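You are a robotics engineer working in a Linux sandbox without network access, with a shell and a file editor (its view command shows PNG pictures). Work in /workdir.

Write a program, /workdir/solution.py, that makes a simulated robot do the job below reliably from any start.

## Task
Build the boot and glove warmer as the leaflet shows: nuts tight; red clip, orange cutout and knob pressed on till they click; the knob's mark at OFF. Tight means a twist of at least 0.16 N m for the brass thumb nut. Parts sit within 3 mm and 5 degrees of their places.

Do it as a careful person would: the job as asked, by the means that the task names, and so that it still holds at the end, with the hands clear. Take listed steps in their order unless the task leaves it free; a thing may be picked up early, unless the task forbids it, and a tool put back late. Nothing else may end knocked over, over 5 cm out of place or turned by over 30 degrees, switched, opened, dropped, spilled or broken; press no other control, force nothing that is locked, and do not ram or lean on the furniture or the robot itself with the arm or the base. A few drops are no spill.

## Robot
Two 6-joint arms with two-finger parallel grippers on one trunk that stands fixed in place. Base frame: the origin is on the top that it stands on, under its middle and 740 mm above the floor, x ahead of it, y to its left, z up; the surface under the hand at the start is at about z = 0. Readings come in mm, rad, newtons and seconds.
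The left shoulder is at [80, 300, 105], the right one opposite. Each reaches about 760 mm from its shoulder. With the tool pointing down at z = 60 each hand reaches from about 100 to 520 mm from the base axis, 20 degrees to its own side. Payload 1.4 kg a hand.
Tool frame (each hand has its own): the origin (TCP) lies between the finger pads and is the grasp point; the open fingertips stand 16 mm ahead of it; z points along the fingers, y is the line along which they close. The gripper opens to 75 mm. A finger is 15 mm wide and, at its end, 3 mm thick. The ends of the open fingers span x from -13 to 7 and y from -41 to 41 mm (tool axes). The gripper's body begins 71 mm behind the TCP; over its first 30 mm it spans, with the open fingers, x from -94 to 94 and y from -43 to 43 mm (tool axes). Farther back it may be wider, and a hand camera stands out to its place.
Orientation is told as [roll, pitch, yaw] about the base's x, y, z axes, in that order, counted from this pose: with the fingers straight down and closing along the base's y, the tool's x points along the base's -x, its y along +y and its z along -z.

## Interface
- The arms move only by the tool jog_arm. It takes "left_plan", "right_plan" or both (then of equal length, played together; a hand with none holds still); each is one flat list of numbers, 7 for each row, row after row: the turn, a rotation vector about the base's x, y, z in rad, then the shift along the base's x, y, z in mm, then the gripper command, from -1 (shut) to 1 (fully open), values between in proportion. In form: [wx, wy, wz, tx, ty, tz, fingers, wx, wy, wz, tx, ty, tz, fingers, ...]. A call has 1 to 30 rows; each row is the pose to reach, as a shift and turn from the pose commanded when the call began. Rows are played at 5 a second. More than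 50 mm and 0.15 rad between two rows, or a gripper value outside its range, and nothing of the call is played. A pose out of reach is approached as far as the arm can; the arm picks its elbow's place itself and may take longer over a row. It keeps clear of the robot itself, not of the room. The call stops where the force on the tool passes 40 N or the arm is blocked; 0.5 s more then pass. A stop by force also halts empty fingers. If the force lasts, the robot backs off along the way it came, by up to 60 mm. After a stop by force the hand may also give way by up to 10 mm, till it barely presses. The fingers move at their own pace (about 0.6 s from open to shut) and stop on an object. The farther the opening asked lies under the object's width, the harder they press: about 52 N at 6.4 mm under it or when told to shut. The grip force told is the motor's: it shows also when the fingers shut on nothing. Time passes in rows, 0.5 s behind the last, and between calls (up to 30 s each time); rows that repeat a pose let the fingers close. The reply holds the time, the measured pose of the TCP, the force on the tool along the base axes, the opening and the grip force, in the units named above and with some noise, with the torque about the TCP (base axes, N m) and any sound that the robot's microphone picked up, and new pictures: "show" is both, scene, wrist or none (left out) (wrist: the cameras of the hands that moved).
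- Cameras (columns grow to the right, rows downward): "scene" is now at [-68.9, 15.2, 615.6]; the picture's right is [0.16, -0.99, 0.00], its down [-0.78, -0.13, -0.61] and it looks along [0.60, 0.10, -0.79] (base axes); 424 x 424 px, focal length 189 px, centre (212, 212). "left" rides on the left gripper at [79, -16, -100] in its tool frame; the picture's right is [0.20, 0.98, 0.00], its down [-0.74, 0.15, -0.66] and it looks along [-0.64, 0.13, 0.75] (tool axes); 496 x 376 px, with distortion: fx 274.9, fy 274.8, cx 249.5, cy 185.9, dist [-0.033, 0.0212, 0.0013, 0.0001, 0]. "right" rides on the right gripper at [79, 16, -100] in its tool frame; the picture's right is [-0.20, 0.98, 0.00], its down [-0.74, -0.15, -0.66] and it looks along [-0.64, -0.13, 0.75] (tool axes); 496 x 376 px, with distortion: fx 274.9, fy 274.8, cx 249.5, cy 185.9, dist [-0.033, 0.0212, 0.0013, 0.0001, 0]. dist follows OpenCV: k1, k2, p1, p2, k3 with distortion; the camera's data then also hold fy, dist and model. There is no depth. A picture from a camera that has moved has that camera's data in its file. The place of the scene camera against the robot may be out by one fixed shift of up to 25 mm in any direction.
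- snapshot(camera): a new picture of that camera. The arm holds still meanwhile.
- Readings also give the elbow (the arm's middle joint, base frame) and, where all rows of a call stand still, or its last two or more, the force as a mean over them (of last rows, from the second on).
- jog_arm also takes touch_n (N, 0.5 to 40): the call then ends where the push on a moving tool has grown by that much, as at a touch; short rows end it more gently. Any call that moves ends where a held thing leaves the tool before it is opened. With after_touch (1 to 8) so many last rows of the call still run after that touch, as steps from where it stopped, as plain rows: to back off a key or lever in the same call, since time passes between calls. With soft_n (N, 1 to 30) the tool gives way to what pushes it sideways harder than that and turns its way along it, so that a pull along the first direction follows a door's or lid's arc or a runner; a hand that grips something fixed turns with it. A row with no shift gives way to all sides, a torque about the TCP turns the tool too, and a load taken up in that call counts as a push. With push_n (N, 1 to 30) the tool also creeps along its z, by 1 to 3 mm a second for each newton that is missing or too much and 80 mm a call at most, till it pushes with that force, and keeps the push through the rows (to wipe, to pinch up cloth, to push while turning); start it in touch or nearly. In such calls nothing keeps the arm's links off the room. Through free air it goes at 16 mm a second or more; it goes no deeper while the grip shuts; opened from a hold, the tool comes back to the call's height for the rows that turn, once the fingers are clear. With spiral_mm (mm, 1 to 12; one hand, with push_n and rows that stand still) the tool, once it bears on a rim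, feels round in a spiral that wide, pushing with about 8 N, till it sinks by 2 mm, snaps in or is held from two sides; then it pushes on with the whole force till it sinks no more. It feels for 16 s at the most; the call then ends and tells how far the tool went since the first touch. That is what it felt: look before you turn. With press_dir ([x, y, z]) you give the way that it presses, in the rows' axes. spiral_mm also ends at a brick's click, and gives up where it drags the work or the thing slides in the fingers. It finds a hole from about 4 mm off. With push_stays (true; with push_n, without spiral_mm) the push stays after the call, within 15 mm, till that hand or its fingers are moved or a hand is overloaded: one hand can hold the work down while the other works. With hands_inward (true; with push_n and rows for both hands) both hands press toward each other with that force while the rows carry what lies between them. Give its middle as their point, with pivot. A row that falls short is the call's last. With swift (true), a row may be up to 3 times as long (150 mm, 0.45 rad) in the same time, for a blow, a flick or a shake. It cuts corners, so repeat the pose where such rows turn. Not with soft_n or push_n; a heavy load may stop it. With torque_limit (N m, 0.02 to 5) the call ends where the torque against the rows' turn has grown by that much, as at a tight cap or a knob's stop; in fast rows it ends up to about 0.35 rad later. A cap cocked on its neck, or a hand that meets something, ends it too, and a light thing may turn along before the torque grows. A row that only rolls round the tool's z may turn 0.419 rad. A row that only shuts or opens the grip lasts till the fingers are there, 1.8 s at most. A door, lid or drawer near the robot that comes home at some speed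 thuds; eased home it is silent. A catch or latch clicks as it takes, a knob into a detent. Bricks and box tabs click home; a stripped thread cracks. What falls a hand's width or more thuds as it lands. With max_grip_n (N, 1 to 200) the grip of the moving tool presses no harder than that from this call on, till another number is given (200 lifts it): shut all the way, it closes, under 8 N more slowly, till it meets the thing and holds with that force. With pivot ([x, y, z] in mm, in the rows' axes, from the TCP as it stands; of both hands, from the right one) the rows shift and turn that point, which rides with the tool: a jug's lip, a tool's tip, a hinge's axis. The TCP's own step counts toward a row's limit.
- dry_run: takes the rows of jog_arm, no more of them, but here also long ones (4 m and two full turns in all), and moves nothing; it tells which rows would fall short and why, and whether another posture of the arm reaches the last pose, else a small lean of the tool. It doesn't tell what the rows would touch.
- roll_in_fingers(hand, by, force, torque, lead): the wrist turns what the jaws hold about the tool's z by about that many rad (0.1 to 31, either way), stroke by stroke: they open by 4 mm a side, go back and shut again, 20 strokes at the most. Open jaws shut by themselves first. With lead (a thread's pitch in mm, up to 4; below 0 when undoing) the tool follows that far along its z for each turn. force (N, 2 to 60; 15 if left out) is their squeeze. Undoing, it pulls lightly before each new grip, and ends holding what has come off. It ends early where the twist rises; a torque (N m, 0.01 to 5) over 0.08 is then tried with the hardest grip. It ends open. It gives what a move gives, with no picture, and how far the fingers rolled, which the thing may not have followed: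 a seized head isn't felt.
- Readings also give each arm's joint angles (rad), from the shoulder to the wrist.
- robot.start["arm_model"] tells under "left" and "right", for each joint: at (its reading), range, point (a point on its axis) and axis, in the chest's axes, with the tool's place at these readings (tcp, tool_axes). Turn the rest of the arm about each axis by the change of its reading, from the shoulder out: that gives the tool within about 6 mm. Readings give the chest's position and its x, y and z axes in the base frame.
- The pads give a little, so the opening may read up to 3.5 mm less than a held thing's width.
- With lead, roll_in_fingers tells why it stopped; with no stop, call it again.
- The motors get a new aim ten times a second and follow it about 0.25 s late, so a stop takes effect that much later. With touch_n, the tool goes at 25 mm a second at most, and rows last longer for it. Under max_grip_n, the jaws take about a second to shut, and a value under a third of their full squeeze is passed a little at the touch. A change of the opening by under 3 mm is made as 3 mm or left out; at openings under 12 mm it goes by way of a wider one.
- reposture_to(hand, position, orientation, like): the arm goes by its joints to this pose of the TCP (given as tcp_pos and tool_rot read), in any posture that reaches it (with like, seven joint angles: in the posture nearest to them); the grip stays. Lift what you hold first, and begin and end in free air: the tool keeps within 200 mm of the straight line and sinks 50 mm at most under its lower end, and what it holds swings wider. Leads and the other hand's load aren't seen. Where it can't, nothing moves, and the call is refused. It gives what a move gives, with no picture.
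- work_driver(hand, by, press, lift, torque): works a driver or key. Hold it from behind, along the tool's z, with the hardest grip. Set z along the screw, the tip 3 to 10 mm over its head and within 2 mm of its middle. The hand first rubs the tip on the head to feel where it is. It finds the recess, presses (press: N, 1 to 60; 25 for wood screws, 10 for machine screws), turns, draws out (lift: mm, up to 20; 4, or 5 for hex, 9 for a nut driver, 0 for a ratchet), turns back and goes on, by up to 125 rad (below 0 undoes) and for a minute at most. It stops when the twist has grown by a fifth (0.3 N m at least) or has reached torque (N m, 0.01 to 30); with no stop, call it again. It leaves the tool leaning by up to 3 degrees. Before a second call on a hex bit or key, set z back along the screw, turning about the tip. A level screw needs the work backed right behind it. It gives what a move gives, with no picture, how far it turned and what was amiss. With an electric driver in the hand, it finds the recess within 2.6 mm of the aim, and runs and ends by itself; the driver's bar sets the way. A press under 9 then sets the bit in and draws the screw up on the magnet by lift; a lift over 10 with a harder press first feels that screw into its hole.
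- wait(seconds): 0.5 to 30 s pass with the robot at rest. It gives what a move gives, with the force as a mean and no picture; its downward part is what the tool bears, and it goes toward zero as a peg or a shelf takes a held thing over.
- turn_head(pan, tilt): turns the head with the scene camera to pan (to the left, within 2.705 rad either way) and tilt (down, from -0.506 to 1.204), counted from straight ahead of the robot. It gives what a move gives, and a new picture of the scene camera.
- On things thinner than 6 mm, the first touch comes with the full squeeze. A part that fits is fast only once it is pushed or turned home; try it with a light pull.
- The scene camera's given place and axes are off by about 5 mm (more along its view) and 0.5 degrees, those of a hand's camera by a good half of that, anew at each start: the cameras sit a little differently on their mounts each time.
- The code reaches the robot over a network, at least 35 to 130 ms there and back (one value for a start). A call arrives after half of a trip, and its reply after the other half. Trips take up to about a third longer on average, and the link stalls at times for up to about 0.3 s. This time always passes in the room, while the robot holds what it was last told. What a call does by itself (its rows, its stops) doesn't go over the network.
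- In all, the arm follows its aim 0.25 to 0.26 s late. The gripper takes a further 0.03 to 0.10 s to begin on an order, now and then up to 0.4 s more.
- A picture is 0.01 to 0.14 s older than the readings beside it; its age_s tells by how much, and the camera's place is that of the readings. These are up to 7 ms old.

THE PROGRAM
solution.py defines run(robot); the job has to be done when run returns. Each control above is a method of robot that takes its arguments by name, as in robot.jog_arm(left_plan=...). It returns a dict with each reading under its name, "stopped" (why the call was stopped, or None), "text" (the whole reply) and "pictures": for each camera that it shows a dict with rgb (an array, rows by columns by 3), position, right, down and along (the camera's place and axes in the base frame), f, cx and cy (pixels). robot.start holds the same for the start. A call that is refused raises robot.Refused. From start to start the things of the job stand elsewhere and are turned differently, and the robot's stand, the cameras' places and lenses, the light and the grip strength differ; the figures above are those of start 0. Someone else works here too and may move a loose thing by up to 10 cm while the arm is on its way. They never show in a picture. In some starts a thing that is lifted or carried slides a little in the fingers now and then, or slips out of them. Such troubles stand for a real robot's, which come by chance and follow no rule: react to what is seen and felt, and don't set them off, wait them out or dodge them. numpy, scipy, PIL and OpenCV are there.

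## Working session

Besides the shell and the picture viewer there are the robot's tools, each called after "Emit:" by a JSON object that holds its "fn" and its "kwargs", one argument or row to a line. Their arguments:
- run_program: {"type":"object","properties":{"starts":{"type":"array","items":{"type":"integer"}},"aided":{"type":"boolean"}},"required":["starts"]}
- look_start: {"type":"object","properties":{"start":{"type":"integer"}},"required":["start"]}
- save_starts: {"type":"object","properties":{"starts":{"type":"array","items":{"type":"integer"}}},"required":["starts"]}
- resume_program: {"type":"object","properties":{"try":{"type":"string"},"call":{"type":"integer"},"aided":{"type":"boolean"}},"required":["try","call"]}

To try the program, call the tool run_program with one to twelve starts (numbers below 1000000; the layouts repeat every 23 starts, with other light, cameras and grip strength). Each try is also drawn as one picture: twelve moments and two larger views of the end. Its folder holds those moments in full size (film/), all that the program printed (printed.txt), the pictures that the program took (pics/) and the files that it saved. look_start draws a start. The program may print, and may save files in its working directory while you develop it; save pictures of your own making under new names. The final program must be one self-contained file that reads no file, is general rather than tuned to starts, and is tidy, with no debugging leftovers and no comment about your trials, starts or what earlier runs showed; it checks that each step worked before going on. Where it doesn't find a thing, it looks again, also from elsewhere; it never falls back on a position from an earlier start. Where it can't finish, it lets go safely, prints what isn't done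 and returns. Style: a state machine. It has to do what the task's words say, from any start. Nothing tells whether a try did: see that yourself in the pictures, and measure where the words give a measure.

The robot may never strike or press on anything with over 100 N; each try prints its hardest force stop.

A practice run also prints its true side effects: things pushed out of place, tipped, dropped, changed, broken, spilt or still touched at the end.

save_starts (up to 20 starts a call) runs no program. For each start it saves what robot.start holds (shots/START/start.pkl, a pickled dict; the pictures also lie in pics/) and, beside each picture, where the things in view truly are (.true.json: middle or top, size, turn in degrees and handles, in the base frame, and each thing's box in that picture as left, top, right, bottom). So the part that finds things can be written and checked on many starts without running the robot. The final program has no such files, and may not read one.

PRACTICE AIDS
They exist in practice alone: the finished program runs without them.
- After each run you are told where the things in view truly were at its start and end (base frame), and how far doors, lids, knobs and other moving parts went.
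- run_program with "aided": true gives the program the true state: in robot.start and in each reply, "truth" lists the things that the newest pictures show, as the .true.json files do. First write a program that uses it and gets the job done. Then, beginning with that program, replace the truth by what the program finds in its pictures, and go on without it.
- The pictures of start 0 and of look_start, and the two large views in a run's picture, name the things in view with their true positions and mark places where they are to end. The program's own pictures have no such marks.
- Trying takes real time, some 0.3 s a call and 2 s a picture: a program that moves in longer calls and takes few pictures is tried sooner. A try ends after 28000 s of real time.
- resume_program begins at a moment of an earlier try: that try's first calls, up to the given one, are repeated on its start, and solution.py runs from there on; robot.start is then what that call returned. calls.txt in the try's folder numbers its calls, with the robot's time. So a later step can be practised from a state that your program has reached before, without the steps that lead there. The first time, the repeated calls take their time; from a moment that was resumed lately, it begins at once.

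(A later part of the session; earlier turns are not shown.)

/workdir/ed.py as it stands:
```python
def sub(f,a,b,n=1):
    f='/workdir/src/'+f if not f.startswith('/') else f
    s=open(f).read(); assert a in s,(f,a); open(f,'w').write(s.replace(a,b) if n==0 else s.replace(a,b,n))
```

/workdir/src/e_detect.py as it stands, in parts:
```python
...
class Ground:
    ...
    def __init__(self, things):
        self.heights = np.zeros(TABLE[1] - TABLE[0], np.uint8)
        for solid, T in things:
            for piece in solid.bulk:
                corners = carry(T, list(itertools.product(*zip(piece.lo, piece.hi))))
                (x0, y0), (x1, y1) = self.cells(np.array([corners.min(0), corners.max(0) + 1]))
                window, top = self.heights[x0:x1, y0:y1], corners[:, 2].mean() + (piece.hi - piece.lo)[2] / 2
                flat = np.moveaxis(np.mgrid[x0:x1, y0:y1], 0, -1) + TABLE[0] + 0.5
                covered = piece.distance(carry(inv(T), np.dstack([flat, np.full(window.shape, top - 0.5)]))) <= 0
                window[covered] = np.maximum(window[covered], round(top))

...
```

Emit:
{"fn": "run_program", "kwargs": {
  "starts": [0,6,7,8,9,10,11,12,13,16,19,21]
}}

```text
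start 0: the program ran to its end; ended at 1403 s after 798 calls; force stops 0; side effects: none; picture: runs/018_start0/film.png
truly, at the start (base frame, mm): white fan wheel middle [446.0, -179.0, 20.0], turned 9.0 degrees; copper heater block middle [455.0, -275.0, 26.0], turned -90.0 degrees; green dust filter middle [455.0, -330.0, 29.0], turned -90.0 degrees; black charcoal filter middle [519.0, -432.0, 23.0], turned -9.0 degrees; black warmer deck middle [261.0, 396.0, 22.0], turned 82.0 degrees; long air pipe middle [478.0, 452.0, 75.0], turned 67.0 degrees; blue boot nozzle middle [408.0, 388.0, 32.0], turned 70.0 degrees; short air pipe middle [496.0, 279.0, 51.0], turned 57.0 degrees; yellow glove nozzle middle [285.0, -285.0, 32.0], turned -90.0 degrees; long air pipe middle [421.0, 293.0, 81.0], turned -12.0 degrees; blue boot nozzle middle [389.0, 174.0, 32.0], turned 180.0 degrees; short air pipe middle [483.0, 45.0, 51.0], turned -63.0 degrees; yellow glove nozzle middle [285.0, -365.0, 32.0], turned -90.0 degrees; red fan clip middle [490.0, -79.0, 12.0], turned 125.0 degrees; orange thermal cutout middle [443.0, -376.0, 14.0], turned -137.0 degrees; brass thumb nut middle [460.0, -443.0, 8.0], turned 171.0 degrees
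truly, at the end (base frame, mm): black warmer deck middle [345.0, 4.0, 82.0], turned -90.0 degrees; long air pipe middle [387.0, -47.0, 147.0], turned -5.0 degrees; blue boot nozzle middle [387.0, 57.0, 232.0], turned 4.0 degrees; short air pipe middle [302.0, 55.0, 117.0], turned 7.0 degrees; yellow glove nozzle middle [302.0, 55.0, 172.0], turned -6.0 degrees; long air pipe middle [386.0, 57.0, 147.0], turned -46.0 degrees; blue boot nozzle middle [389.0, 174.0, 32.0], turned 180.0 degrees; short air pipe middle [303.0, -48.0, 117.0], turned -83.0 degrees; yellow glove nozzle middle [303.0, -48.0, 172.0], turned -3.0 degrees; brass thumb nut middle [345.0, -103.0, 80.0], turned -152.0 degrees; brass thumb nut middle [345.0, 113.0, 80.0], turned -133.0 degrees; white timer knob middle [235.0, 5.0, 46.0], turned -90.0 degrees; brown parts board middle [345.0, 5.0, 11.0], turned -90.0 degrees; grey warmer case middle [320.0, 5.0, 47.0], turned -90.0 degrees; warmer leaflet middle [618.0, 8.0, 133.0], turned -91.0 degrees

start 6: the program ran to its end; ended at 1680 s after 878 calls; force stops 0; side effects: none; picture: runs/018_start6/film.png
truly, at the start (base frame, mm): white fan wheel middle [445.0, 5.0, 20.0], turned -90.0 degrees; copper heater block middle [461.0, -134.0, 26.0], turned 133.0 degrees; green dust filter middle [304.0, -260.0, 6.0], turned -93.0 degrees; black charcoal filter middle [516.0, -222.0, 23.0], turned 155.0 degrees; black warmer deck middle [220.0, 508.0, 22.0], turned -131.0 degrees; long air pipe middle [517.0, 529.0, 75.0], turned -79.0 degrees; short air pipe middle [519.0, 474.0, 45.0], turned 121.0 degrees; yellow glove nozzle middle [285.0, -85.0, 32.0], turned -90.0 degrees; long air pipe middle [597.0, 593.0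, 15.0], turned 89.0 degrees; blue boot nozzle middle [400.0, 435.0, 32.0], turned -90.0 degrees; short air pipe middle [468.0, 235.0, 51.0], turned -28.0 degrees; yellow glove nozzle middle [213.0, -167.0, 32.0], turned -160.0 degrees; brass thumb nut middle [386.0, -235.0, 8.0], turned 103.0 degrees; brass thumb nut middle [441.0, -197.0, 14.0], turned -118.0 degrees; white timer knob middle [285.0, 5.0, 16.0], turned -90.0 degrees; grey warmer case middle [320.0, 205.0, 47.0], turned -90.0 degrees
truly, at the end (base frame, mm): black warmer deck middle [344.0, 205.0, 82.0], turned -90.0 degrees; long air pipe middle [386.0, 257.0, 147.0], turned -79.0 degrees; blue boot nozzle middle [414.0, 645.0, 29.0], turned 82.0 degrees; short air pipe middle [301.0, 154.0, 117.0], turned 69.0 degrees; yellow glove nozzle middle [301.0, 258.0, 172.0], turned -46.0 degrees; long air pipe middle [385.0, 153.0, 147.0], turned -77.0 degrees; blue boot nozzle middle [387.0, 258.0, 232.0], turned -100.0 degrees; short air pipe middle [302.0, 258.0, 117.0], turned -28.0 degrees; yellow glove nozzle middle [301.0, 155.0, 172.0], turned -113.0 degrees; brass thumb nut middle [344.0, 97.0, 80.0], turned -143.0 degrees; white timer knob middle [235.0, 205.0, 46.0], turned -90.0 degrees; boot dryer key middle [636.0, 940.0, 190.0], slid to -0.0 (shut 0.0, open 4.0); brown parts board middle [345.0, 205.0, 11.0], turned -90.0 degrees; grey warmer case middle [320.0, 205.0, 47.0], turned -90.0 degrees
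truly, parts that move: boot dryer key slides from 0 (shut) to 4 (open) mm: -0 at the start, -0 to -0 on the way, -0 at the end

start 7: the program ran to its end; ended at 1727 s after 930 calls; force stops 0; side effects: none; picture: runs/018_start7/film.png
truly, at the start (base frame, mm): white fan wheel middle [445.0, 5.0, 20.0], turned -90.0 degrees; copper heater block middle [494.0, -60.0, 26.0], turned 71.0 degrees; green dust filter middle [524.0, -136.0, 6.0], turned 64.0 degrees; black charcoal filter middle [409.0, -203.0, 29.0], turned 153.0 degrees; black warmer deck middle [201.0, 503.0, 22.0], turned -103.0 degrees; long air pipe middle [415.0, 727.0, 16.0], turned -180.0 degrees; short air pipe middle [421.0, 452.0, 51.0], turned -78.0 degrees; yellow glove nozzle middle [285.0, -85.0, 32.0], turned -90.0 degrees; long air pipe middle [588.0, 562.0, 16.0], turned 89.0 degrees; blue boot nozzle middle [391.0, 392.0, 32.0], turned -87.0 degrees; short air pipe middle [486.0, 169.0, 51.0], turned -174.0 degrees; yellow glove nozzle middle [285.0, -165.0, 32.0], turned -90.0 degrees; red fan clip middle [476.0, 109.0, 12.0], turned -153.0 degrees; orange thermal cutout middle [505.0, -240.0, 8.0], turned -157.0 degrees; brass thumb nut middle [428.0, -136.0, 14.0], turned 101.0 degrees; brass thumb nut middle [356.0, -245.0, 8.0], turned 173.0 degrees
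truly, at the end (base frame, mm): black warmer deck middle [344.0, 206.0, 82.0], turned -90.0 degrees; long air pipe middle [386.0, 258.0, 147.0], turned -23.0 degrees; blue boot nozzle middle [387.0, 257.0, 232.0], turned -67.0 degrees; short air pipe middle [302.0, 258.0, 117.0], turned -113.0 degrees; yellow glove nozzle middle [301.0, 258.0, 172.0], turned -53.0 degrees; long air pipe middle [386.0, 153.0, 147.0], turned -121.0 degrees; blue boot nozzle middle [391.0, 392.0, 32.0], turned -87.0 degrees; short air pipe middle [302.0, 154.0, 117.0], turned 168.0 degrees; yellow glove nozzle middle [302.0, 154.0, 172.0], turned -61.0 degrees; brass thumb nut middle [345.0, 313.0, 80.0], turned 82.0 degrees; brass thumb nut middle [345.0, 97.0, 80.0], turned 169.0 degrees; white timer knob middle [235.0, 205.0, 46.0], turned -89.0 degrees; brown parts board middle [345.0, 205.0, 11.0], turned -90.0 degrees; grey warmer case middle [320.0, 205.0, 47.0], turned -90.0 degrees; warmer leaflet middle [617.0, 217.0, 133.0], turned -89.0 degrees

start 8: the program ran to its end; ended at 1607 s after 828 calls; force stops 0; side effects: none; picture: runs/018_start8/film.png
truly, at the start (base frame, mm): white fan wheel middle [445.0, 5.0, 20.0], turned -90.0 degrees; copper heater block middle [460.0, -117.0, 26.0], turned 6.0 degrees; green dust filter middle [343.0, -253.0, 9.0], turned 90.0 degrees; black charcoal filter middle [537.0, -73.0, 8.0], turned -12.0 degrees; black warmer deck middle [212.0, 543.0, 22.0], turned -129.0 degrees; long air pipe middle [599.0, 621.0, 15.0], turned -88.0 degrees; blue boot nozzle middle [514.0, 518.0, 30.0], turned -114.0 degrees; short air pipe middle [398.0, 441.0, 51.0], turned -135.0 degrees; yellow glove nozzle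 middle [285.0, -85.0, 32.0], turned -90.0 degrees; blue boot nozzle middle [466.0, 154.0, 32.0], turned -145.0 degrees; short air pipe middle [479.0, 220.0, 51.0], turned 136.0 degrees; yellow glove nozzle middle [297.0, -191.0, 32.0], turned -52.0 degrees; orange thermal cutout middle [518.0, -217.0, 8.0], turned 80.0 degrees; brass thumb nut middle [375.0, -110.0, 14.0], turned -90.0 degrees; brass thumb nut middle [451.0, -241.0, 8.0], turned 160.0 degrees; white timer knob middle [285.0, 5.0, 16.0], turned -90.0 degrees
truly, at the end (base frame, mm): black warmer deck middle [344.0, 206.0, 82.0], turned -90.0 degrees; long air pipe middle [385.0, 154.0, 147.0], turned 135.0 degrees; blue boot nozzle middle [388.0, 258.0, 232.0], turned -115.0 degrees; short air pipe middle [302.0, 258.0, 117.0], turned -179.0 degrees; yellow glove nozzle middle [301.0, 258.0, 172.0], turned -51.0 degrees; long air pipe middle [387.0, 258.0, 147.0], turned -90.0 degrees; blue boot nozzle middle [466.0, 154.0, 32.0], turned -145.0 degrees; short air pipe middle [302.0, 154.0, 117.0], turned 118.0 degrees; yellow glove nozzle middle [302.0, 154.0, 172.0], turned -22.0 degrees; brass thumb nut middle [344.0, 97.0, 80.0], turned 82.0 degrees; white timer knob middle [235.0, 205.0, 46.0], turned -90.0 degrees; warmer leaflet middle [612.0, 189.0, 133.0], turned -90.0 degrees; brown parts board middle [345.0, 205.0, 11.0], turned -90.0 degrees; grey warmer case middle [320.0, 205.0, 47.0], turned -90.0 degrees

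start 9: the program ran to its end; ended at 1416 s after 716 calls; force stops 0; side effects: none; picture: runs/018_start9/film.png
truly, at the start (base frame, mm): white fan wheel middle [407.0, -128.0, 20.0], turned -117.0 degrees; copper heater block middle [441.0, -392.0, 23.0], turned 177.0 degrees; green dust filter middle [423.0, -264.0, 29.0], turned 92.0 degrees; black charcoal filter middle [349.0, -340.0, 29.0], turned 8.0 degrees; black warmer deck middle [225.0, 345.0, 22.0], turned -90.0 degrees; long air pipe middle [400.0, 478.0, 81.0], turned -60.0 degrees; blue boot nozzle middle [369.0, 346.0, 32.0], turned -101.0 degrees; short air pipe middle [349.0, 290.0, 51.0], turned 156.0 degrees; yellow glove nozzle middle [235.0, -235.0, 32.0], turned -90.0 degrees; long air pipe middle [438.0, 356.0, 81.0], turned 34.0 degrees; blue boot nozzle middle [417.0, 193.0, 32.0], turned 173.0 degrees; short air pipe middle [405.0, 126.0, 51.0], turned -92.0 degrees; yellow glove nozzle middle [235.0, -315.0, 32.0], turned -90.0 degrees; orange thermal cutout middle [380.0, -393.0, 8.0], turned 27.0 degrees; brass thumb nut middle [325.0, -260.0, 14.0], turned -90.0 degrees; brass thumb nut middle [298.0, -394.0, 8.0], turned -39.0 degrees
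truly, at the end (base frame, mm): black warmer deck middle [295.0, 54.0, 82.0], turned -90.0 degrees; long air pipe middle [337.0, 2.0, 147.0], turned -137.0 degrees; blue boot nozzle middle [339.0, 105.0, 232.0], turned -139.0 degrees; short air pipe middle [252.0, 105.0, 117.0], turned 125.0 degrees; yellow glove nozzle middle [251.0, 105.0, 172.0], turned -14.0 degrees; long air pipe middle [338.0, 105.0, 147.0], turned -6.0 degrees; blue boot nozzle middle [417.0, 193.0, 32.0], turned 173.0 degrees; short air pipe middle [253.0, 2.0, 117.0], turned -121.0 degrees; yellow glove nozzle middle [253.0, 1.0, 172.0], turned 13.0 degrees; brass thumb nut middle [295.0, 163.0, 80.0], turned -104.0 degrees; brass thumb nut middle [295.0, -53.0, 80.0], turned 3.0 degrees; white timer knob middle [185.0, 55.0, 46.0], turned -89.0 degrees; warmer leaflet middle [564.0, 47.0, 133.0], turned -90.0 degrees; brown parts board middle [295.0, 55.0, 11.0], turned -90.0 degrees; grey warmer case middle [270.0, 55.0, 47.0], turned -90.0 degrees
truly, parts that move: boot dryer key slides from 0 (shut) to 4 (open) mm: -0 at the start, -0 to -0 on the way, -0 at the end

start 10: the program ran to its end; ended at 1691 s after 829 calls; force stops 0; side effects: none; picture: runs/018_start10/film.png
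truly, at the start (base frame, mm): white fan wheel middle [445.0, 5.0, 20.0], turned -90.0 degrees; copper heater block middle [476.0, -71.0, 26.0], turned 119.0 degrees; green dust filter middle [384.0, -150.0, 29.0], turned -88.0 degrees; black charcoal filter middle [448.0, -216.0, 29.0], turned 143.0 degrees; black warmer deck middle [275.0, 495.0, 22.0], turned -90.0 degrees; long air pipe middle [601.0, 586.0, 15.0], turned 89.0 degrees; blue boot nozzle middle [424.0, 563.0, 32.0], turned -75.0 degrees; yellow glove nozzle middle [204.0, -178.0, 32.0], turned 145.0 degrees; long air pipe middle [597.0, 505.0, 15.0], turned 88.0 degrees; blue boot nozzle middle [400.0, 435.0, 32.0], turned -90.0 degrees; short air pipe middle [484.0, 128.0, 51.0], turned 94.0 degrees; yellow glove nozzle middle [274.0, -184.0, 32.0], turned 168.0 degrees; orange thermal cutout middle [420.0, -84.0, 14.0], turned -61.0 degrees; brass thumb nut middle [327.0, -240.0, 8.0], turned 40.0 degrees; brass thumb nut middle [385.0, -244.0, 8.0], turned 146.0 degrees; white timer knob middle [285.0, 5.0, 16.0], turned -90.0 degrees
truly, at the end (base frame, mm): black warmer deck middle [344.0, 205.0, 82.0], turned -90.0 degrees; long air pipe middle [385.0, 153.0, 147.0], turned 119.0 degrees; blue boot nozzle middle [424.0, 563.0, 32.0], turned -75.0 degrees; short air pipe middle [301.0, 153.0, 117.0], turned 118.0 degrees; yellow glove nozzle middle [301.0, 256.0, 172.0], turned -153.0 degrees; long air pipe middle [386.0, 256.0, 147.0], turned -134.0 degrees; blue boot nozzle middle [388.0, 256.0, 232.0], turned -111.0 degrees; short air pipe middle [302.0, 257.0, 117.0], turned 108.0 degrees; yellow glove nozzle middle [301.0, 154.0, 172.0], turned 162.0 degrees; brass thumb nut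 middle [344.0, 97.0, 80.0], turned 69.0 degrees; white timer knob middle [235.0, 205.0, 46.0], turned -90.0 degrees; warmer leaflet middle [618.0, 259.0, 133.0], turned -90.0 degrees; brown parts board middle [345.0, 205.0, 11.0], turned -90.0 degrees; grey warmer case middle [320.0, 205.0, 47.0], turned -90.0 degrees

start 11: the program ran to its end; ended at 467 s after 277 calls; force stops 0; side effects: none; picture: runs/018_start11/film.png
truly, at the start (base frame, mm): white fan wheel middle [445.0, 5.0, 20.0], turned -90.0 degrees; copper heater block middle [455.0, -75.0, 26.0], turned -90.0 degrees; green dust filter middle [446.0, -256.0, 6.0], turned 92.0 degrees; black charcoal filter middle [381.0, -260.0, 8.0], turned 119.0 degrees; black warmer deck middle [224.0, 533.0, 22.0], turned 113.0 degrees; long air pipe middle [440.0, 577.0, 81.0], turned 78.0 degrees; blue boot nozzle middle [529.0, 472.0, 26.0], turned 172.0 degrees; short air pipe middle [463.0, 493.0, 51.0], turned 95.0 degrees; yellow glove nozzle middle [285.0, -85.0, 32.0], turned -90.0 degrees; long air pipe middle [410.0, 507.0, 81.0], turned 1.0 degrees; blue boot nozzle middle [472.0, 383.0, 32.0], turned 77.0 degrees; short air pipe middle [466.0, 184.0, 51.0], turned 7.0 degrees; yellow glove nozzle middle [285.0, -165.0, 32.0], turned -90.0 degrees; orange thermal cutout middle [357.0, -167.0, 14.0], turned 156.0 degrees; brass thumb nut middle [469.0, -176.0, 14.0], turned 98.0 degrees; brass thumb nut middle [519.0, -177.0, 8.0], turned 65.0 degrees
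truly, at the end (base frame, mm):

start 12: the program ran to its end; ended at 1522 s after 768 calls; force stops 0; side effects: none; picture: runs/018_start12/film.png
truly, at the start (base frame, mm): white fan wheel middle [445.0, 5.0, 20.0], turned -90.0 degrees; copper heater block middle [437.0, -124.0, 26.0], turned 149.0 degrees; green dust filter middle [528.0, -103.0, 9.0], turned 0.0 degrees; black charcoal filter middle [507.0, -59.0, 28.0], turned 98.0 degrees; black warmer deck middle [251.0, 546.0, 22.0], turned -88.0 degrees; short air pipe middle [439.0, 450.0, 51.0], turned 1.0 degrees; yellow glove nozzle middle [285.0, -85.0, 32.0], turned -90.0 degrees; long air pipe middle [489.0, 548.0, 81.0], turned -28.0 degrees; blue boot nozzle middle [469.0, 243.0, 32.0], turned 94.0 degrees; short air pipe middle [482.0, 306.0, 51.0], turned 133.0 degrees; yellow glove nozzle middle [192.0, -168.0, 32.0], turned 89.0 degrees; red fan clip middle [457.0, 128.0, 12.0], turned -140.0 degrees; orange thermal cutout middle [317.0, -231.0, 11.0], turned -42.0 degrees; brass thumb nut middle [517.0, -241.0, 8.0], turned 151.0 degrees; brass thumb nut middle [380.0, -233.0, 9.0], turned 10.0 degrees; white timer knob middle [285.0, 5.0, 16.0], turned -90.0 degrees
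truly, at the end (base frame, mm): black warmer deck middle [345.0, 206.0, 82.0], turned -90.0 degrees; long air pipe middle [387.0, 258.0, 147.0], turned -141.0 degrees; blue boot nozzle middle [388.0, 258.0, 232.0], turned 179.0 degrees; short air pipe middle [303.0, 258.0, 117.0], turned -35.0 degrees; yellow glove nozzle middle [303.0, 258.0, 172.0], turned -38.0 degrees; long air pipe middle [387.0, 154.0, 147.0], turned -116.0 degrees; blue boot nozzle middle [469.0, 243.0, 32.0], turned 94.0 degrees; short air pipe middle [303.0, 154.0, 117.0], turned 109.0 degrees; yellow glove nozzle middle [303.0, 155.0, 172.0], turned 138.0 degrees; brass thumb nut middle [346.0, 97.0, 80.0], turned 115.0 degrees; brass thumb nut middle [346.0, 313.0, 80.0], turned -4.0 degrees; white timer knob middle [236.0, 204.0, 46.0], turned -90.0 degrees; warmer leaflet middle [610.0, 205.0, 133.0], turned -90.0 degrees; brown parts board middle [345.0, 205.0, 11.0], turned -90.0 degrees; grey warmer case middle [321.0, 205.0, 47.0], turned -90.0 degrees

start 13: the program ran to its end; ended at 1702 s after 854 calls; force stops 0; side effects: none; picture: runs/018_start13/film.png
truly, at the start (base frame, mm): white fan wheel middle [445.0, 5.0, 20.0], turned -90.0 degrees; copper heater block middle [472.0, -112.0, 26.0], turned -121.0 degrees; green dust filter middle [361.0, -239.0, 23.0], turned -106.0 degrees; black charcoal filter middle [455.0, -185.0, 29.0], turned -90.0 degrees; black warmer deck middle [193.0, 488.0, 22.0], turned -178.0 degrees; long air pipe middle [479.0, 727.0, 16.0], turned 180.0 degrees; yellow glove nozzle middle [198.0, -183.0, 32.0], turned 68.0 degrees; long air pipe middle [518.0, 535.0, 75.0], turned 20.0 degrees; blue boot nozzle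 middle [397.0, 395.0, 32.0], turned 132.0 degrees; short air pipe middle [465.0, 349.0, 51.0], turned 73.0 degrees; yellow glove nozzle middle [285.0, -165.0, 32.0], turned -90.0 degrees; orange thermal cutout middle [515.0, -217.0, 8.0], turned 53.0 degrees; brass thumb nut middle [392.0, -165.0, 14.0], turned 92.0 degrees; brass thumb nut middle [441.0, -237.0, 8.0], turned 173.0 degrees; white timer knob middle [285.0, 5.0, 16.0], turned -90.0 degrees; brown parts board middle [345.0, 205.0, 11.0], turned -90.0 degrees
truly, at the end (base frame, mm): black warmer deck middle [343.0, 204.0, 82.0], turned -90.0 degrees; long air pipe middle [385.0, 152.0, 147.0], turned -47.0 degrees; blue boot nozzle middle [413.0, 593.0, 32.0], turned -39.0 degrees; short air pipe middle [301.0, 256.0, 117.0], turned 50.0 degrees; yellow glove nozzle middle [301.0, 257.0, 172.0], turned 127.0 degrees; long air pipe middle [386.0, 256.0, 147.0], turned -57.0 degrees; blue boot nozzle middle [388.0, 256.0, 232.0], turned 125.0 degrees; short air pipe middle [301.0, 152.0, 117.0], turned 42.0 degrees; yellow glove nozzle middle [301.0, 152.0, 172.0], turned -25.0 degrees; brass thumb nut middle [344.0, 313.0, 80.0], turned 83.0 degrees; brass thumb nut middle [344.0, 97.0, 80.0], turned 104.0 degrees; white timer knob middle [234.0, 205.0, 46.0], turned -89.0 degrees; brown parts board middle [345.0, 205.0, 11.0], turned -90.0 degrees; grey warmer case middle [319.0, 205.0, 47.0], turned -90.0 degrees

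start 16: the program ran to its end; ended at 1854 s after 914 calls; force stops 0; side effects: none; picture: runs/018_start16/film.png
truly, at the start (base frame, mm): white fan wheel middle [445.0, 5.0, 20.0], turned -90.0 degrees; copper heater block middle [519.0, -96.0, 20.0], turned -7.0 degrees; green dust filter middle [491.0, -161.0, 29.0], turned -108.0 degrees; black charcoal filter middle [485.0, -216.0, 29.0], turned -97.0 degrees; black warmer deck middle [206.0, 533.0, 22.0], turned 116.0 degrees; long air pipe middle [435.0, 568.0, 81.0], turned -9.0 degrees; blue boot nozzle middle [398.0, 492.0, 32.0], turned 116.0 degrees; yellow glove nozzle middle [205.0, -194.0, 32.0], turned 166.0 degrees; long air pipe middle [493.0, 512.0, 81.0], turned 124.0 degrees; blue boot nozzle middle [400.0, 395.0, 32.0], turned -2.0 degrees; short air pipe middle [455.0, 324.0, 51.0], turned 91.0 degrees; yellow glove nozzle middle [303.0, -181.0, 32.0], turned -111.0 degrees; red fan clip middle [472.0, 93.0, 12.0], turned 82.0 degrees; orange thermal cutout middle [427.0, -154.0, 14.0], turned 81.0 degrees; brass thumb nut middle [351.0, -243.0, 8.0], turned -14.0 degrees; brass thumb nut middle [460.0, -109.0, 14.0], turned -25.0 degrees
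truly, at the end (base frame, mm): black warmer deck middle [344.0, 203.0, 82.0], turned -90.0 degrees; long air pipe middle [386.0, 151.0, 147.0], turned -99.0 degrees; blue boot nozzle middle [398.0, 492.0, 32.0], turned 116.0 degrees; short air pipe middle [302.0, 151.0, 117.0], turned 167.0 degrees; yellow glove nozzle middle [301.0, 255.0, 172.0], turned -134.0 degrees; long air pipe middle [387.0, 255.0, 147.0], turned 61.0 degrees; blue boot nozzle middle [388.0, 256.0, 232.0], turned -12.0 degrees; short air pipe middle [302.0, 255.0, 117.0], turned 69.0 degrees; yellow glove nozzle middle [302.0, 151.0, 172.0], turned -81.0 degrees; brass thumb nut middle [344.0, 96.0, 80.0], turned 146.0 degrees; white timer knob middle [235.0, 204.0, 46.0], turned -90.0 degrees; brown parts board middle [345.0, 205.0, 11.0], turned -90.0 degrees; grey warmer case middle [320.0, 204.0, 47.0], turned -90.0 degrees; warmer leaflet middle [610.0, 205.0, 133.0], turned -90.0 degrees

start 19: the program ran to its end; ended at 2022 s after 1106 calls; force stops 0; side effects: none; picture: runs/018_start19/film.png
truly, at the start (base frame, mm): white fan wheel middle [445.0, -95.0, 20.0], turned -90.0 degrees; copper heater block middle [499.0, -356.0, 12.0], turned -62.0 degrees; green dust filter middle [495.0, -238.0, 29.0], turned -61.0 degrees; black charcoal filter middle [455.0, -285.0, 29.0], turned -90.0 degrees; black warmer deck middle [275.0, 395.0, 22.0], turned -90.0 degrees; long air pipe middle [599.0, 477.0, 15.0], turned 90.0 degrees; short air pipe middle [417.0, 389.0, 51.0], turned -97.0 degrees; yellow glove nozzle middle [285.0, -185.0, 32.0], turned -90.0 degrees; long air pipe middle [474.0, 379.0, 81.0], turned 78.0 degrees; blue boot nozzle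 middle [414.0, 317.0, 32.0], turned -85.0 degrees; short air pipe middle [474.0, 143.0, 51.0], turned 179.0 degrees; yellow glove nozzle middle [230.0, -271.0, 32.0], turned 22.0 degrees; orange thermal cutout middle [327.0, -254.0, 14.0], turned -44.0 degrees; brass thumb nut middle [364.0, -294.0, 14.0], turned -86.0 degrees; brass thumb nut middle [421.0, -329.0, 11.0], turned -82.0 degrees; white timer knob middle [285.0, -95.0, 16.0], turned -90.0 degrees
truly, at the end (base frame, mm): black warmer deck middle [348.0, 89.0, 82.0], turned -88.0 degrees; long air pipe middle [392.0, 39.0, 147.0], turned 8.0 degrees; blue boot nozzle middle [390.0, 141.0, 232.0], turned -79.0 degrees; short air pipe middle [304.0, 140.0, 117.0], turned 108.0 degrees; yellow glove nozzle middle [304.0, 140.0, 172.0], turned -120.0 degrees; long air pipe middle [389.0, 143.0, 147.0], turned 47.0 degrees; blue boot nozzle middle [489.0, 228.0, 33.0], turned 140.0 degrees; short air pipe middle [308.0, 35.0, 117.0], turned 180.0 degrees; yellow glove nozzle middle [306.0, 35.0, 172.0], turned 141.0 degrees; brass thumb nut middle [351.0, -18.0, 80.0], turned -113.0 degrees; brass thumb nut middle [344.0, 198.0, 80.0], turned -8.0 degrees; white timer knob middle [238.0, 87.0, 46.0], turned -87.0 degrees; brown parts board middle [345.0, 105.0, 11.0], turned -90.0 degrees; warmer leaflet middle [621.0, 100.0, 133.0], turned -91.0 degrees; grey warmer case middle [323.0, 89.0, 47.0], turned -88.0 degrees

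start 21: the program ran to its end; ended at 1627 s after 869 calls; force stops 0; side effects: none; picture: runs/018_start21/film.png
truly, at the start (base frame, mm): white fan wheel middle [445.0, -395.0, 20.0], turned -90.0 degrees; copper heater block middle [455.0, -475.0, 26.0], turned -90.0 degrees; green dust filter middle [460.0, -549.0, 29.0], turned -78.0 degrees; black charcoal filter middle [455.0, -585.0, 29.0], turned -90.0 degrees; black warmer deck middle [214.0, 63.0, 22.0], turned 178.0 degrees; long air pipe middle [514.0, 323.0, 16.0], turned 156.0 degrees; blue boot nozzle middle [510.0, 139.0, 30.0], turned -23.0 degrees; short air pipe middle [454.0, 77.0, 51.0], turned -78.0 degrees; yellow glove nozzle middle [214.0, -562.0, 32.0], turned 85.0 degrees; long air pipe middle [392.0, 223.0, 81.0], turned 62.0 degrees; blue boot nozzle middle [400.0, 35.0, 32.0], turned -90.0 degrees; short air pipe middle [455.0, -123.0, 51.0], turned 84.0 degrees; yellow glove nozzle middle [270.0, -588.0, 32.0], turned 125.0 degrees; orange thermal cutout middle [511.0, -620.0, 8.0], turned -111.0 degrees; brass thumb nut middle [405.0, -634.0, 9.0], turned -178.0 degrees; brass thumb nut middle [338.0, -640.0, 8.0], turned 169.0 degrees
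truly, at the end (base frame, mm): black warmer deck middle [345.0, -194.0, 82.0], turned -90.0 degrees; long air pipe middle [387.0, -246.0, 147.0], turned 160.0 degrees; blue boot nozzle middle [510.0, 139.0, 30.0], turned -23.0 degrees; short air pipe middle [304.0, -246.0, 117.0], turned -52.0 degrees; yellow glove nozzle middle [302.0, -143.0, 172.0], turned 172.0 degrees; long air pipe middle [387.0, -142.0, 147.0], turned 11.0 degrees; blue boot nozzle middle [388.0, -141.0, 232.0], turned -94.0 degrees; short air pipe middle [303.0, -143.0, 117.0], turned 84.0 degrees; yellow glove nozzle middle [303.0, -246.0, 172.0], turned -168.0 degrees; brass thumb nut middle [345.0, -303.0, 80.0], turned -154.0 degrees; brass thumb nut middle [345.0, -87.0, 80.0], turned -134.0 degrees; white timer knob middle [235.0, -195.0, 46.0], turned -89.0 degrees; warmer leaflet middle [620.0, -145.0, 133.0], turned -89.0 degrees; brown parts board middle [345.0, -195.0, 11.0], turned -90.0 degrees; grey warmer case middle [320.0, -195.0, 47.0], turned -90.0 degrees
truly, parts that move: boot dryer key slides from 0 (shut) to 4 (open) mm: -0 at the start, -0 to -0 on the way, -0 at the end
```

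```bash
cd /workdir && for s in 0 6 7 8 9 10 11 12 13 16 19 21; do echo "--- $s"; grep -h "Setback\|Traceback\|Error\|end;" runs/018_start$s/log.txt | cut -c1-150 | uniq -c; done; tail -25 runs/018_start0/log.txt | cut -c1-200
```

```text
--- 0
      1 Traceback (most recent call last):
      1 OverflowError: Python integer 258 out of bounds for uint8
      1  1402 end; cpu 104 real 2521
--- 6
      1 Setback: the dust filter isn't where it was
      1 Setback: the left arm was stopped: stopped in row 5 (left hand): the held thing left the tool; the commanded pose is now the measured one
      1 Traceback (most recent call last):
      1 OverflowError: Python integer 258 out of bounds for uint8
      1  1680 end; cpu 168 real 2985
--- 7
      1 Setback: the dust filter has moved
      1 Setback: the thumb nut isn't where it was
      1 Traceback (most recent call last):
      1 OverflowError: Python integer 258 out of bounds for uint8
      1  1727 end; cpu 173 real 3049
--- 8
      1 Setback: the right arm was stopped: out of reach
      3 Setback: the charcoal filter has moved
      1 Traceback (most recent call last):
      1 OverflowError: Python integer 258 out of bounds for uint8
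      1  1607 end; cpu 207 real 2954
--- 9
      1 Setback: the orange cutout has moved
      1 Traceback (most recent call last):
      1 OverflowError: Python integer 258 out of bounds for uint8
      1  1415 end; cpu 133 real 2723
--- 10
      1 Setback: the red clip isn't where it was
      1 Setback: the left arm was stopped: stopped in row 5 (left hand): the held thing left the tool; the commanded pose is now the measured one
      1 Setback: the long pipe doesn't sit right
      1 Setback: the long pipe isn't where it was
      1 Traceback (most recent call last):
      1 OverflowError: Python integer 258 out of bounds for uint8
      1  1690 end; cpu 169 real 2937
--- 11
      1 Setback: the fan wheel has moved
     16 Setback: the right arm was stopped: out of reach
      1   467 end; cpu 98 real 852
--- 12
      1 Setback: the thumb nut isn't where it was
      1 Traceback (most recent call last):
      1 OverflowError: Python integer 258 out of bounds for uint8
      1  1522 end; cpu 161 real 2921
--- 13
      1 Setback: the orange cutout has moved
      3 Setback: the dust filter isn't where it was
      1 Setback: the dust filter has moved
      1 Setback: the grasp on the dust filter failed
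      1 Setback: the dust filter has moved
      1 Traceback (most recent call last):
      1 OverflowError: Python integer 258 out of bounds for uint8
      1  1702 end; cpu 167 real 3061
--- 16
      1 Setback: the left arm was stopped: stopped in row 7 (left hand): the held thing left the tool; the commanded pose is now the measured one
      7 Setback: the thumb nut has moved
      1 Setback: the thumb nut isn't where it was
      1 Setback: the long pipe isn't where it was
      1 Setback: the long pipe doesn't sit right
      1 Traceback (most recent call last):
      1 OverflowError: Python integer 258 out of bounds for uint8
      1  1854 end; cpu 238 real 3116
--- 19
      1 Setback: the right arm was stopped: out of reach
      4 Setback: the heater isn't where it was
      1 Setback: the left arm was stopped: out of reach
      1 Setback: the left arm was stopped: stopped in row 7 (left hand): the held thing left the tool; the commanded pose is now the measured one
      1 Setback: the thumb nut isn't where it was
      1 Setback: the blue nozzle isn't where it was
      1 Traceback (most recent call last):
      1 OverflowError: Python integer 258 out of bounds for uint8
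      1  2022 end; cpu 194 real 3416
--- 21
      1 Traceback (most recent call last):
      1 OverflowError: Python integer 258 out of bounds for uint8
      1  1627 end; cpu 156 real 3119
 1398 == choose call 795
 1398 blue nozzle left c5.4 w40 t36>38 [ 43. 170.   7.]>[ 43. -53. 206.] hold[15. -0. 23.]
 1402   [view 798]
Traceback (most recent call last):
  File "/workdir/harness.py", line 68, in drive
    if hasattr(job,'advance'): state=job.advance(state)
                                     ~~~~~~~~~~~^^^^^^^
  File "/workdir/core.py", line 2480, in advance
    return state()
  File "/workdir/core.py", line 2581, in fetch
    self.hands.approach(plan)
    ~~~~~~~~~~~~~~~~~~~^^^^^^
  File "/workdir/core.py", line 2091, in approach
    self.eyes.locate(rig.look(arm), plan.part)
    ~~~~~~~~~~~~~~~~^^^^^^^^^^^^^^^^^^^^^^^^^^
  File "/workdir/core.py", line 1982, in locate
    T = Finder([view], things, self.bench.ground(), self.rig.rng).near(part.kind, part.T)
                               ~~~~~~~~~~~~~~~~~^^
  File "/workdir/core.py", line 1496, in ground
    return Ground([(BOARD, HERE), (CASE, self.case)] + [(part.kind.solid, part.T) for part in self.fitted])
  File "/workdir/core.py", line 1143, in __init__
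    window[covered] = np.maximum(window[covered], round(top))
                      ~~~~~~~~~~^^^^^^^^^^^^^^^^^^^^^^^^^^^^^
OverflowError: Python integer 258 out of bounds for uint8
 1402 end; cpu 104 real 2521
```

```bash
cd /workdir && python3 - <<'EOF'
from ed import sub
sub('e_detect.py',"np.zeros(TABLE[1] - TABLE[0], np.uint8)","np.zeros(TABLE[1] - TABLE[0], np.int16)")
EOF
grep -v "trim\|push\|\[view" runs/018_start11/log.txt | tail -62 | cut -c1-330 | head -34
```

```text
  379 red clip left c4.3 w16 t7>8 [ 137. -108.    6.]>[ 0. 62. 50.] hold[-0. -0. 22.]
  384   near ['487/0.74/1.00', '496/0.76/1.00', '485/0.75/0.98', '496/0.76/1.00', '435/0.64/0.97', '361/0.54/0.91'] [-0.  -0.  -0.   0.6 -0.5 -0. ]
  390   closed 14.8 16 [ 0.2  0.2  0.1  1.6 -0.5 -1.8]
  391   hold 0.85 29 [ 0.2  0.6 -0.  -0.6  0.  -0.1]
  391 == deliver call 197
  395   case 0.74 642 [ 0.1  0.   0.  -0.   0.   0. ] sight 0.73 660
  395   hold 0.82 29 [ 0.1  1.  -0.  -0.5 -0.1 -0.1]
  400   case 0.73 573 [ 0.1 -0.   0.   0.  -0.   0. ] sight 0.73 582
  400   hold 0.79 29 [ 0.   1.6  0.  -0.4 -0.1 -0.1]
  400   hover [ 0.3  0.3 -0.1  0.   0.5 10.3] [0. 0. 0.]
  403   seek [-0.1 -1.2 -0.4  1.8  0.4  6.9] [-2.1  0.   1.1]
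  403   case 0.72 563 [ 0.1 -0.1  0.   0.1 -0.   0. ] sight 0.71 573
  403   hold 0.82 30 [-0.1  1.   0.  -1.5  0.1 -0. ]
  403   touching [ 0.  -1.4 -0.6  3.1 -0.3  6.7]
  407   hover [-0.  -0.2  0.2  0.5  0.5 10.7] [0. 0. 0.]
  410   seek [ 0.  -0.3 -0.3  1.   0.2  1.1] [-0.7  0.6 -0.8]
  412   lower [0.1 0.  0.4 1.2 0.2 0.7] [1.8 0.  2. ]
  420   eased [ 0.  -0.4  0.2  1.5  0.1 -0.5] [-0.1  0.5 -2.5]
  423   case 0.75 617 [ 0.  0.  0. -0.  0.  0.] sight 0.75 632
  423   seating 0.59 59 [ 0.1  0.7  0.   0.1 -0.1 -0.2]
Fitted the red clip.
  423 == choose call 216
  423 dust filter right c9.1 w56 t38>53 [ 102. -483.    6.]>[-205. -270.    0.] hold[-28.  -0.  37.]
  433   near ['2156/0.73/0.74', '2667/0.82/0.86', '1810/0.61/0.70', '-0/0.15/-0.11', '2553/0.76/0.85', '0/0.31/0.01'] [ 0.2 -0.3 -0.1 -3.7 -1.4 -0.6]
  437   closed 55.1 56 [-0.5 -0.2 -0.   0.5 -1.1 -0.3]
  439   hold 0.87 79 [ 0.1 -0.5 -0.  -1.4 -0.2 -0.9]
  439 == deliver call 225
  450   hold 0.91 78 [-0.1 -1.6 -0.2 -2.1  0.1 -0.9]
  452   down [ 0.1  0.3  0.1 -1.2  0.1 -1.4]
  454 STOP ["right hand out of reach, approached as far as the arm can: row 2 (row 2: the arm would meet the robot's body; short by 3.0 mm and 0.0 rad)", "right joints allow a turn about the tool's z of: [0.175, 0.0]"] [ 2.2 -0.2  2.7  0.8 -0.9  1.4] [ 2.  -0.2  2.7  0.6 -0.9  1.6]
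Setback: the right arm was stopped: out of reach
  455 STOP ["right hand out of reach, approached as far as the arm can: row 1 (row 1: the arm would meet the robot's body; short by 8.0 mm and 0.017 rad)", "right joints allow a turn about the tool's z of: [0.175, 0.0]"] [ 2.2 -0.2  2.6  1.  -0.8  1.3] [ 2.  -0.2  2.7  0.6 -0.9  1.6]
Setback: the right arm was stopped: out of reach
  456 STOP ["right hand out of reach, approached as far as the arm can: row 1 (row 1: the arm would meet the robot's body; short by 9.0 mm and 0.017 rad)", "right joints allow a turn about the tool's z of: [0.175, 0.0]"] [ 2.2 -0.2  2.6  1.  -0.8  1.3] [ 2.  -0.2  2.7  0.6 -0.9  1.6]
```

```bash
cd /workdir && grep -h "STOP" runs/018_start*/log.txt | grep "body" | sed 's/.*row [0-9]*: the arm would//; s/"right joints.*"\]//; s/"left joints.*"\]//' | uniq | cut -c1-200; for s in 8 19; do grep -B6 -A3 "body" runs/018_start$s/log.txt | cut -c1-250; echo; done; cat s2.py
```

```text
 meet the robot's body; short by 3.0 mm and 0.0 rad)",  [ 2.2 -0.2  2.7  0.8 -0.9  1.4] [ 2.  -0.2  2.7  0.6 -0.9  1.6]
 meet the robot's body; short by 8.0 mm and 0.017 rad)",  [ 2.2 -0.2  2.6  1.  -0.8  1.3] [ 2.  -0.2  2.7  0.6 -0.9  1.6]
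 meet the robot's body; short by 9.0 mm and 0.017 rad)",  [ 2.2 -0.2  2.6  1.  -0.8  1.3] [ 2.  -0.2  2.7  0.6 -0.9  1.6]
 meet the robot's body; short by 10.0 mm and 0.017 rad)",  [ 2.2 -0.2  2.6  1.  -0.8  1.3] [ 2.  -0.2  2.7  0.6 -0.9  1.6]
 meet the robot's body; short by 10.0 mm and 0.017 rad)",  [ 2.3 -0.2  2.6  1.  -0.8  1.3] [ 2.  -0.2  2.7  0.6 -0.9  1.6]
 meet the robot's body; short by 9.0 mm and 0.017 rad)",  [ 2.3 -0.2  2.6  1.  -0.8  1.3] [ 2.  -0.2  2.7  0.6 -0.9  1.6]
 meet the robot's body; short by 10.0 mm and 0.017 rad)",  [ 2.3 -0.2  2.6  1.  -0.8  1.3] [ 2.  -0.2  2.7  0.6 -0.9  1.6]
 meet the robot's body; short by 9.0 mm and 0.017 rad)",  [ 2.3 -0.2  2.6  1.  -0.8  1.3] [ 2.  -0.2  2.7  0.6 -0.9  1.6]
 meet the robot's body; short by 10.0 mm and 0.017 rad)",  [ 2.3 -0.2  2.6  1.  -0.8  1.3] [ 2.  -0.2  2.7  0.6 -0.9  1.6]
 meet the robot's body; short by 9.0 mm and 0.017 rad)",  [ 2.3 -0.2  2.6  1.  -0.8  1.3] [ 2.  -0.2  2.7  0.6 -0.9  1.6]
 meet the robot's body; short by 10.0 mm and 0.017 rad)",  [ 2.3 -0.2  2.6  1.  -0.8  1.3] [ 2.  -0.2  2.7  0.6 -0.9  1.6]
 meet the robot's body; short by 9.0 mm and 0.017 rad)",  [ 2.3 -0.2  2.6  1.  -0.8  1.3] [ 2.  -0.2  2.7  0.6 -0.9  1.6]
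 meet the robot's body; short by 7.0 mm and 0.017 rad)",  [ 1.9 -0.2  2.7  0.5 -0.7  1.8] [ 1.9 -0.2  2.7  0.5 -0.7  1.8]
 meet the robot's body; short by 8.0 mm and 0.0 rad)",  [ 2.  -0.2  2.7  0.5 -0.6  1.7] [ 2.  -0.2  2.7  0.6 -0.6  1.7]
  472   [view 238]
  472   near ['6325/0.96/1.00', '6329/0.96/1.00', '3323/0.42/0.90', '0/0.29/0.44', '6271/0.95/0.99', '2626/0.51/0.63'] [-0.1  0.4 -0.1 -0.5 -0.1  0.1]
  472 == choose call 238
  472 dust filter right c8.0 w56 t37>53 [-187. -259.    6.]>[-205. -210.    0.] hold[25.  0. 37.]
  486   [view 241]
  486   near ['5565/0.92/0.99', '5560/0.92/0.99', '5573/0.91/0.99', '0/0.33/0.48', '5458/0.89/1.00', '0/0.33/0.43'] [ 0.1  0.5 -0.2  0.3  0.8  0.3]
  488 STOP ["right hand out of reach, approached as far as the arm can: row 4 (row 4: the arm would meet the robot's body; short by 8.0 mm and 0.0 rad)", "right joints allow a turn about the tool's z of: [0.0, -0.175]"] [ 2.  -0.2  2.7  0.5 -0.6  1.7
Setback: the right arm was stopped: out of reach
  490 == choose call 244
  490 dust filter left c8.3 w56 t38>53 [-227. -281.    7.]>[-205. -135.    0.] hold[25.  0. 37.]

  354   [view 167]
  354   hold 0.78 55 [-1.  -0.5  1.  -0.9  0.4 -0.5]
  354 == deliver call 167
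  366   [view 170]
  366   hold 0.93 86 [-0.1  4.3  0.1  1.2 -0.1  1.4]
  368   down [-0.4  0.8 -0.2 -0.1 -1.8 -2.9]
  369 STOP ["right hand out of reach, approached as far as the arm can: row 1 (row 1: the arm would meet the robot's body; short by 7.0 mm and 0.017 rad)", "right joints allow a turn about the tool's z of: [0.0, -0.175]"] [ 1.9 -0.2  2.7  0.5 -0.7  1
Setback: the right arm was stopped: out of reach
  371 == choose call 173
  371 heater right c7.5 w56 t45>40 [-200. -166.   28.]>[-205. -165.    0.] hold[-20.  -0.  36.]

from s1 import *
from scipy.optimize import minimize
def seg(p,a,b):
    t=np.clip(((p-a)*(b-a)).sum(-1)/((b-a)**2).sum(-1),0,1);return norm(p-a-t[...,None]*(b-a))
def prep(L):
    out=[]
    for h in HANDS:
        q=np.array([x[1] for x in L if x[0]==h]);c,r=arm_balls(h,q,75);c,r=c[:,6:],r[6:]
        hb=hand_balls(h,75);n=len(hb);g=np.where(np.arange(n)>=n-4,3,np.where(np.arange(n)>=n-22,2,np.where(hb[:,2]<=-60,1,0)))
        T,P,A=linkage(h,q);post=(Solid(*TRUNK.pieces[:2]).distance(c)-r).min(1)
        c1=(c-base_of(h))@about(Z,q[:,0]);c2=(c1-SHOULDER)@about(Y,q[:,1])
        keep=(post>15)&(norm(at(T)-base_of(h))<330)
        out.append((c1[keep],c2[keep],r,g,q[keep],(c-base_of(h))[keep]))
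    return [np.concatenate([o[k] for o in out]) if k in(0,1,4,5) else out[0][k] for k in range(6)]
Fz=prep(free);Hz=prep(hit);print(len(Fz[0]),len(Hz[0]))
def dist(x,S,parts=False):
    c1,c2,r,g,q,c0=S;m=np.r_[0,x[:3]][g]+r
    col=np.hypot(norm(c1[...,:2]),np.maximum(c1[...,2]-x[3],0))-x[4]
    sh=seg(c1,SHOULDER+[x[9],-x[5],0],SHOULDER+[x[9],x[5],0])-x[6]
    up=seg(c2,np.array([x[10],0,0]),np.array([x[10],0,264.]))-x[7]
    foot=Box((-38,36),(-102,102),(0,22)).distance(c0)-x[8]
    d=np.stack([col,sh,up,foot])-m
    return d.min(2) if parts else d.min((0,2))
near=dist(np.array([0,0,0,90,50,20,40,30,0,0,0]),Fz)<55;Fz=[a[near][::2] if k in(0,1,4,5) else a for k,a in enumerate(Fz)];print(len(Fz[0]))
def loss(x): return np.sqrt(1+np.maximum(dist(x,Hz),0)**2).sum()+np.sqrt(1+np.maximum(-dist(x,Fz),0)**2).sum()-len(Fz[0])
res=minimize(loss,[0,0,0,90,45,20,40,30,0,0,0],method='Powell',options=dict(xtol=.3,ftol=3e-3,maxfev=900));x=res.x;print(x,res.fun)
d=dist(x,Hz,1);print(np.percentile(d.min(0),[5,25,50,75,90,95,100]),np.bincount(d.argmin(0)),np.percentile(dist(x,Fz),[0,1,5]))
for i in np.argsort(-d.min(0))[:25]: print(d[:,i].round(),Hz[4][i].round(2))
print('stop',feats('right',np.array([1.1,-.7,2.8,.1,.2,.1])).round())
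```

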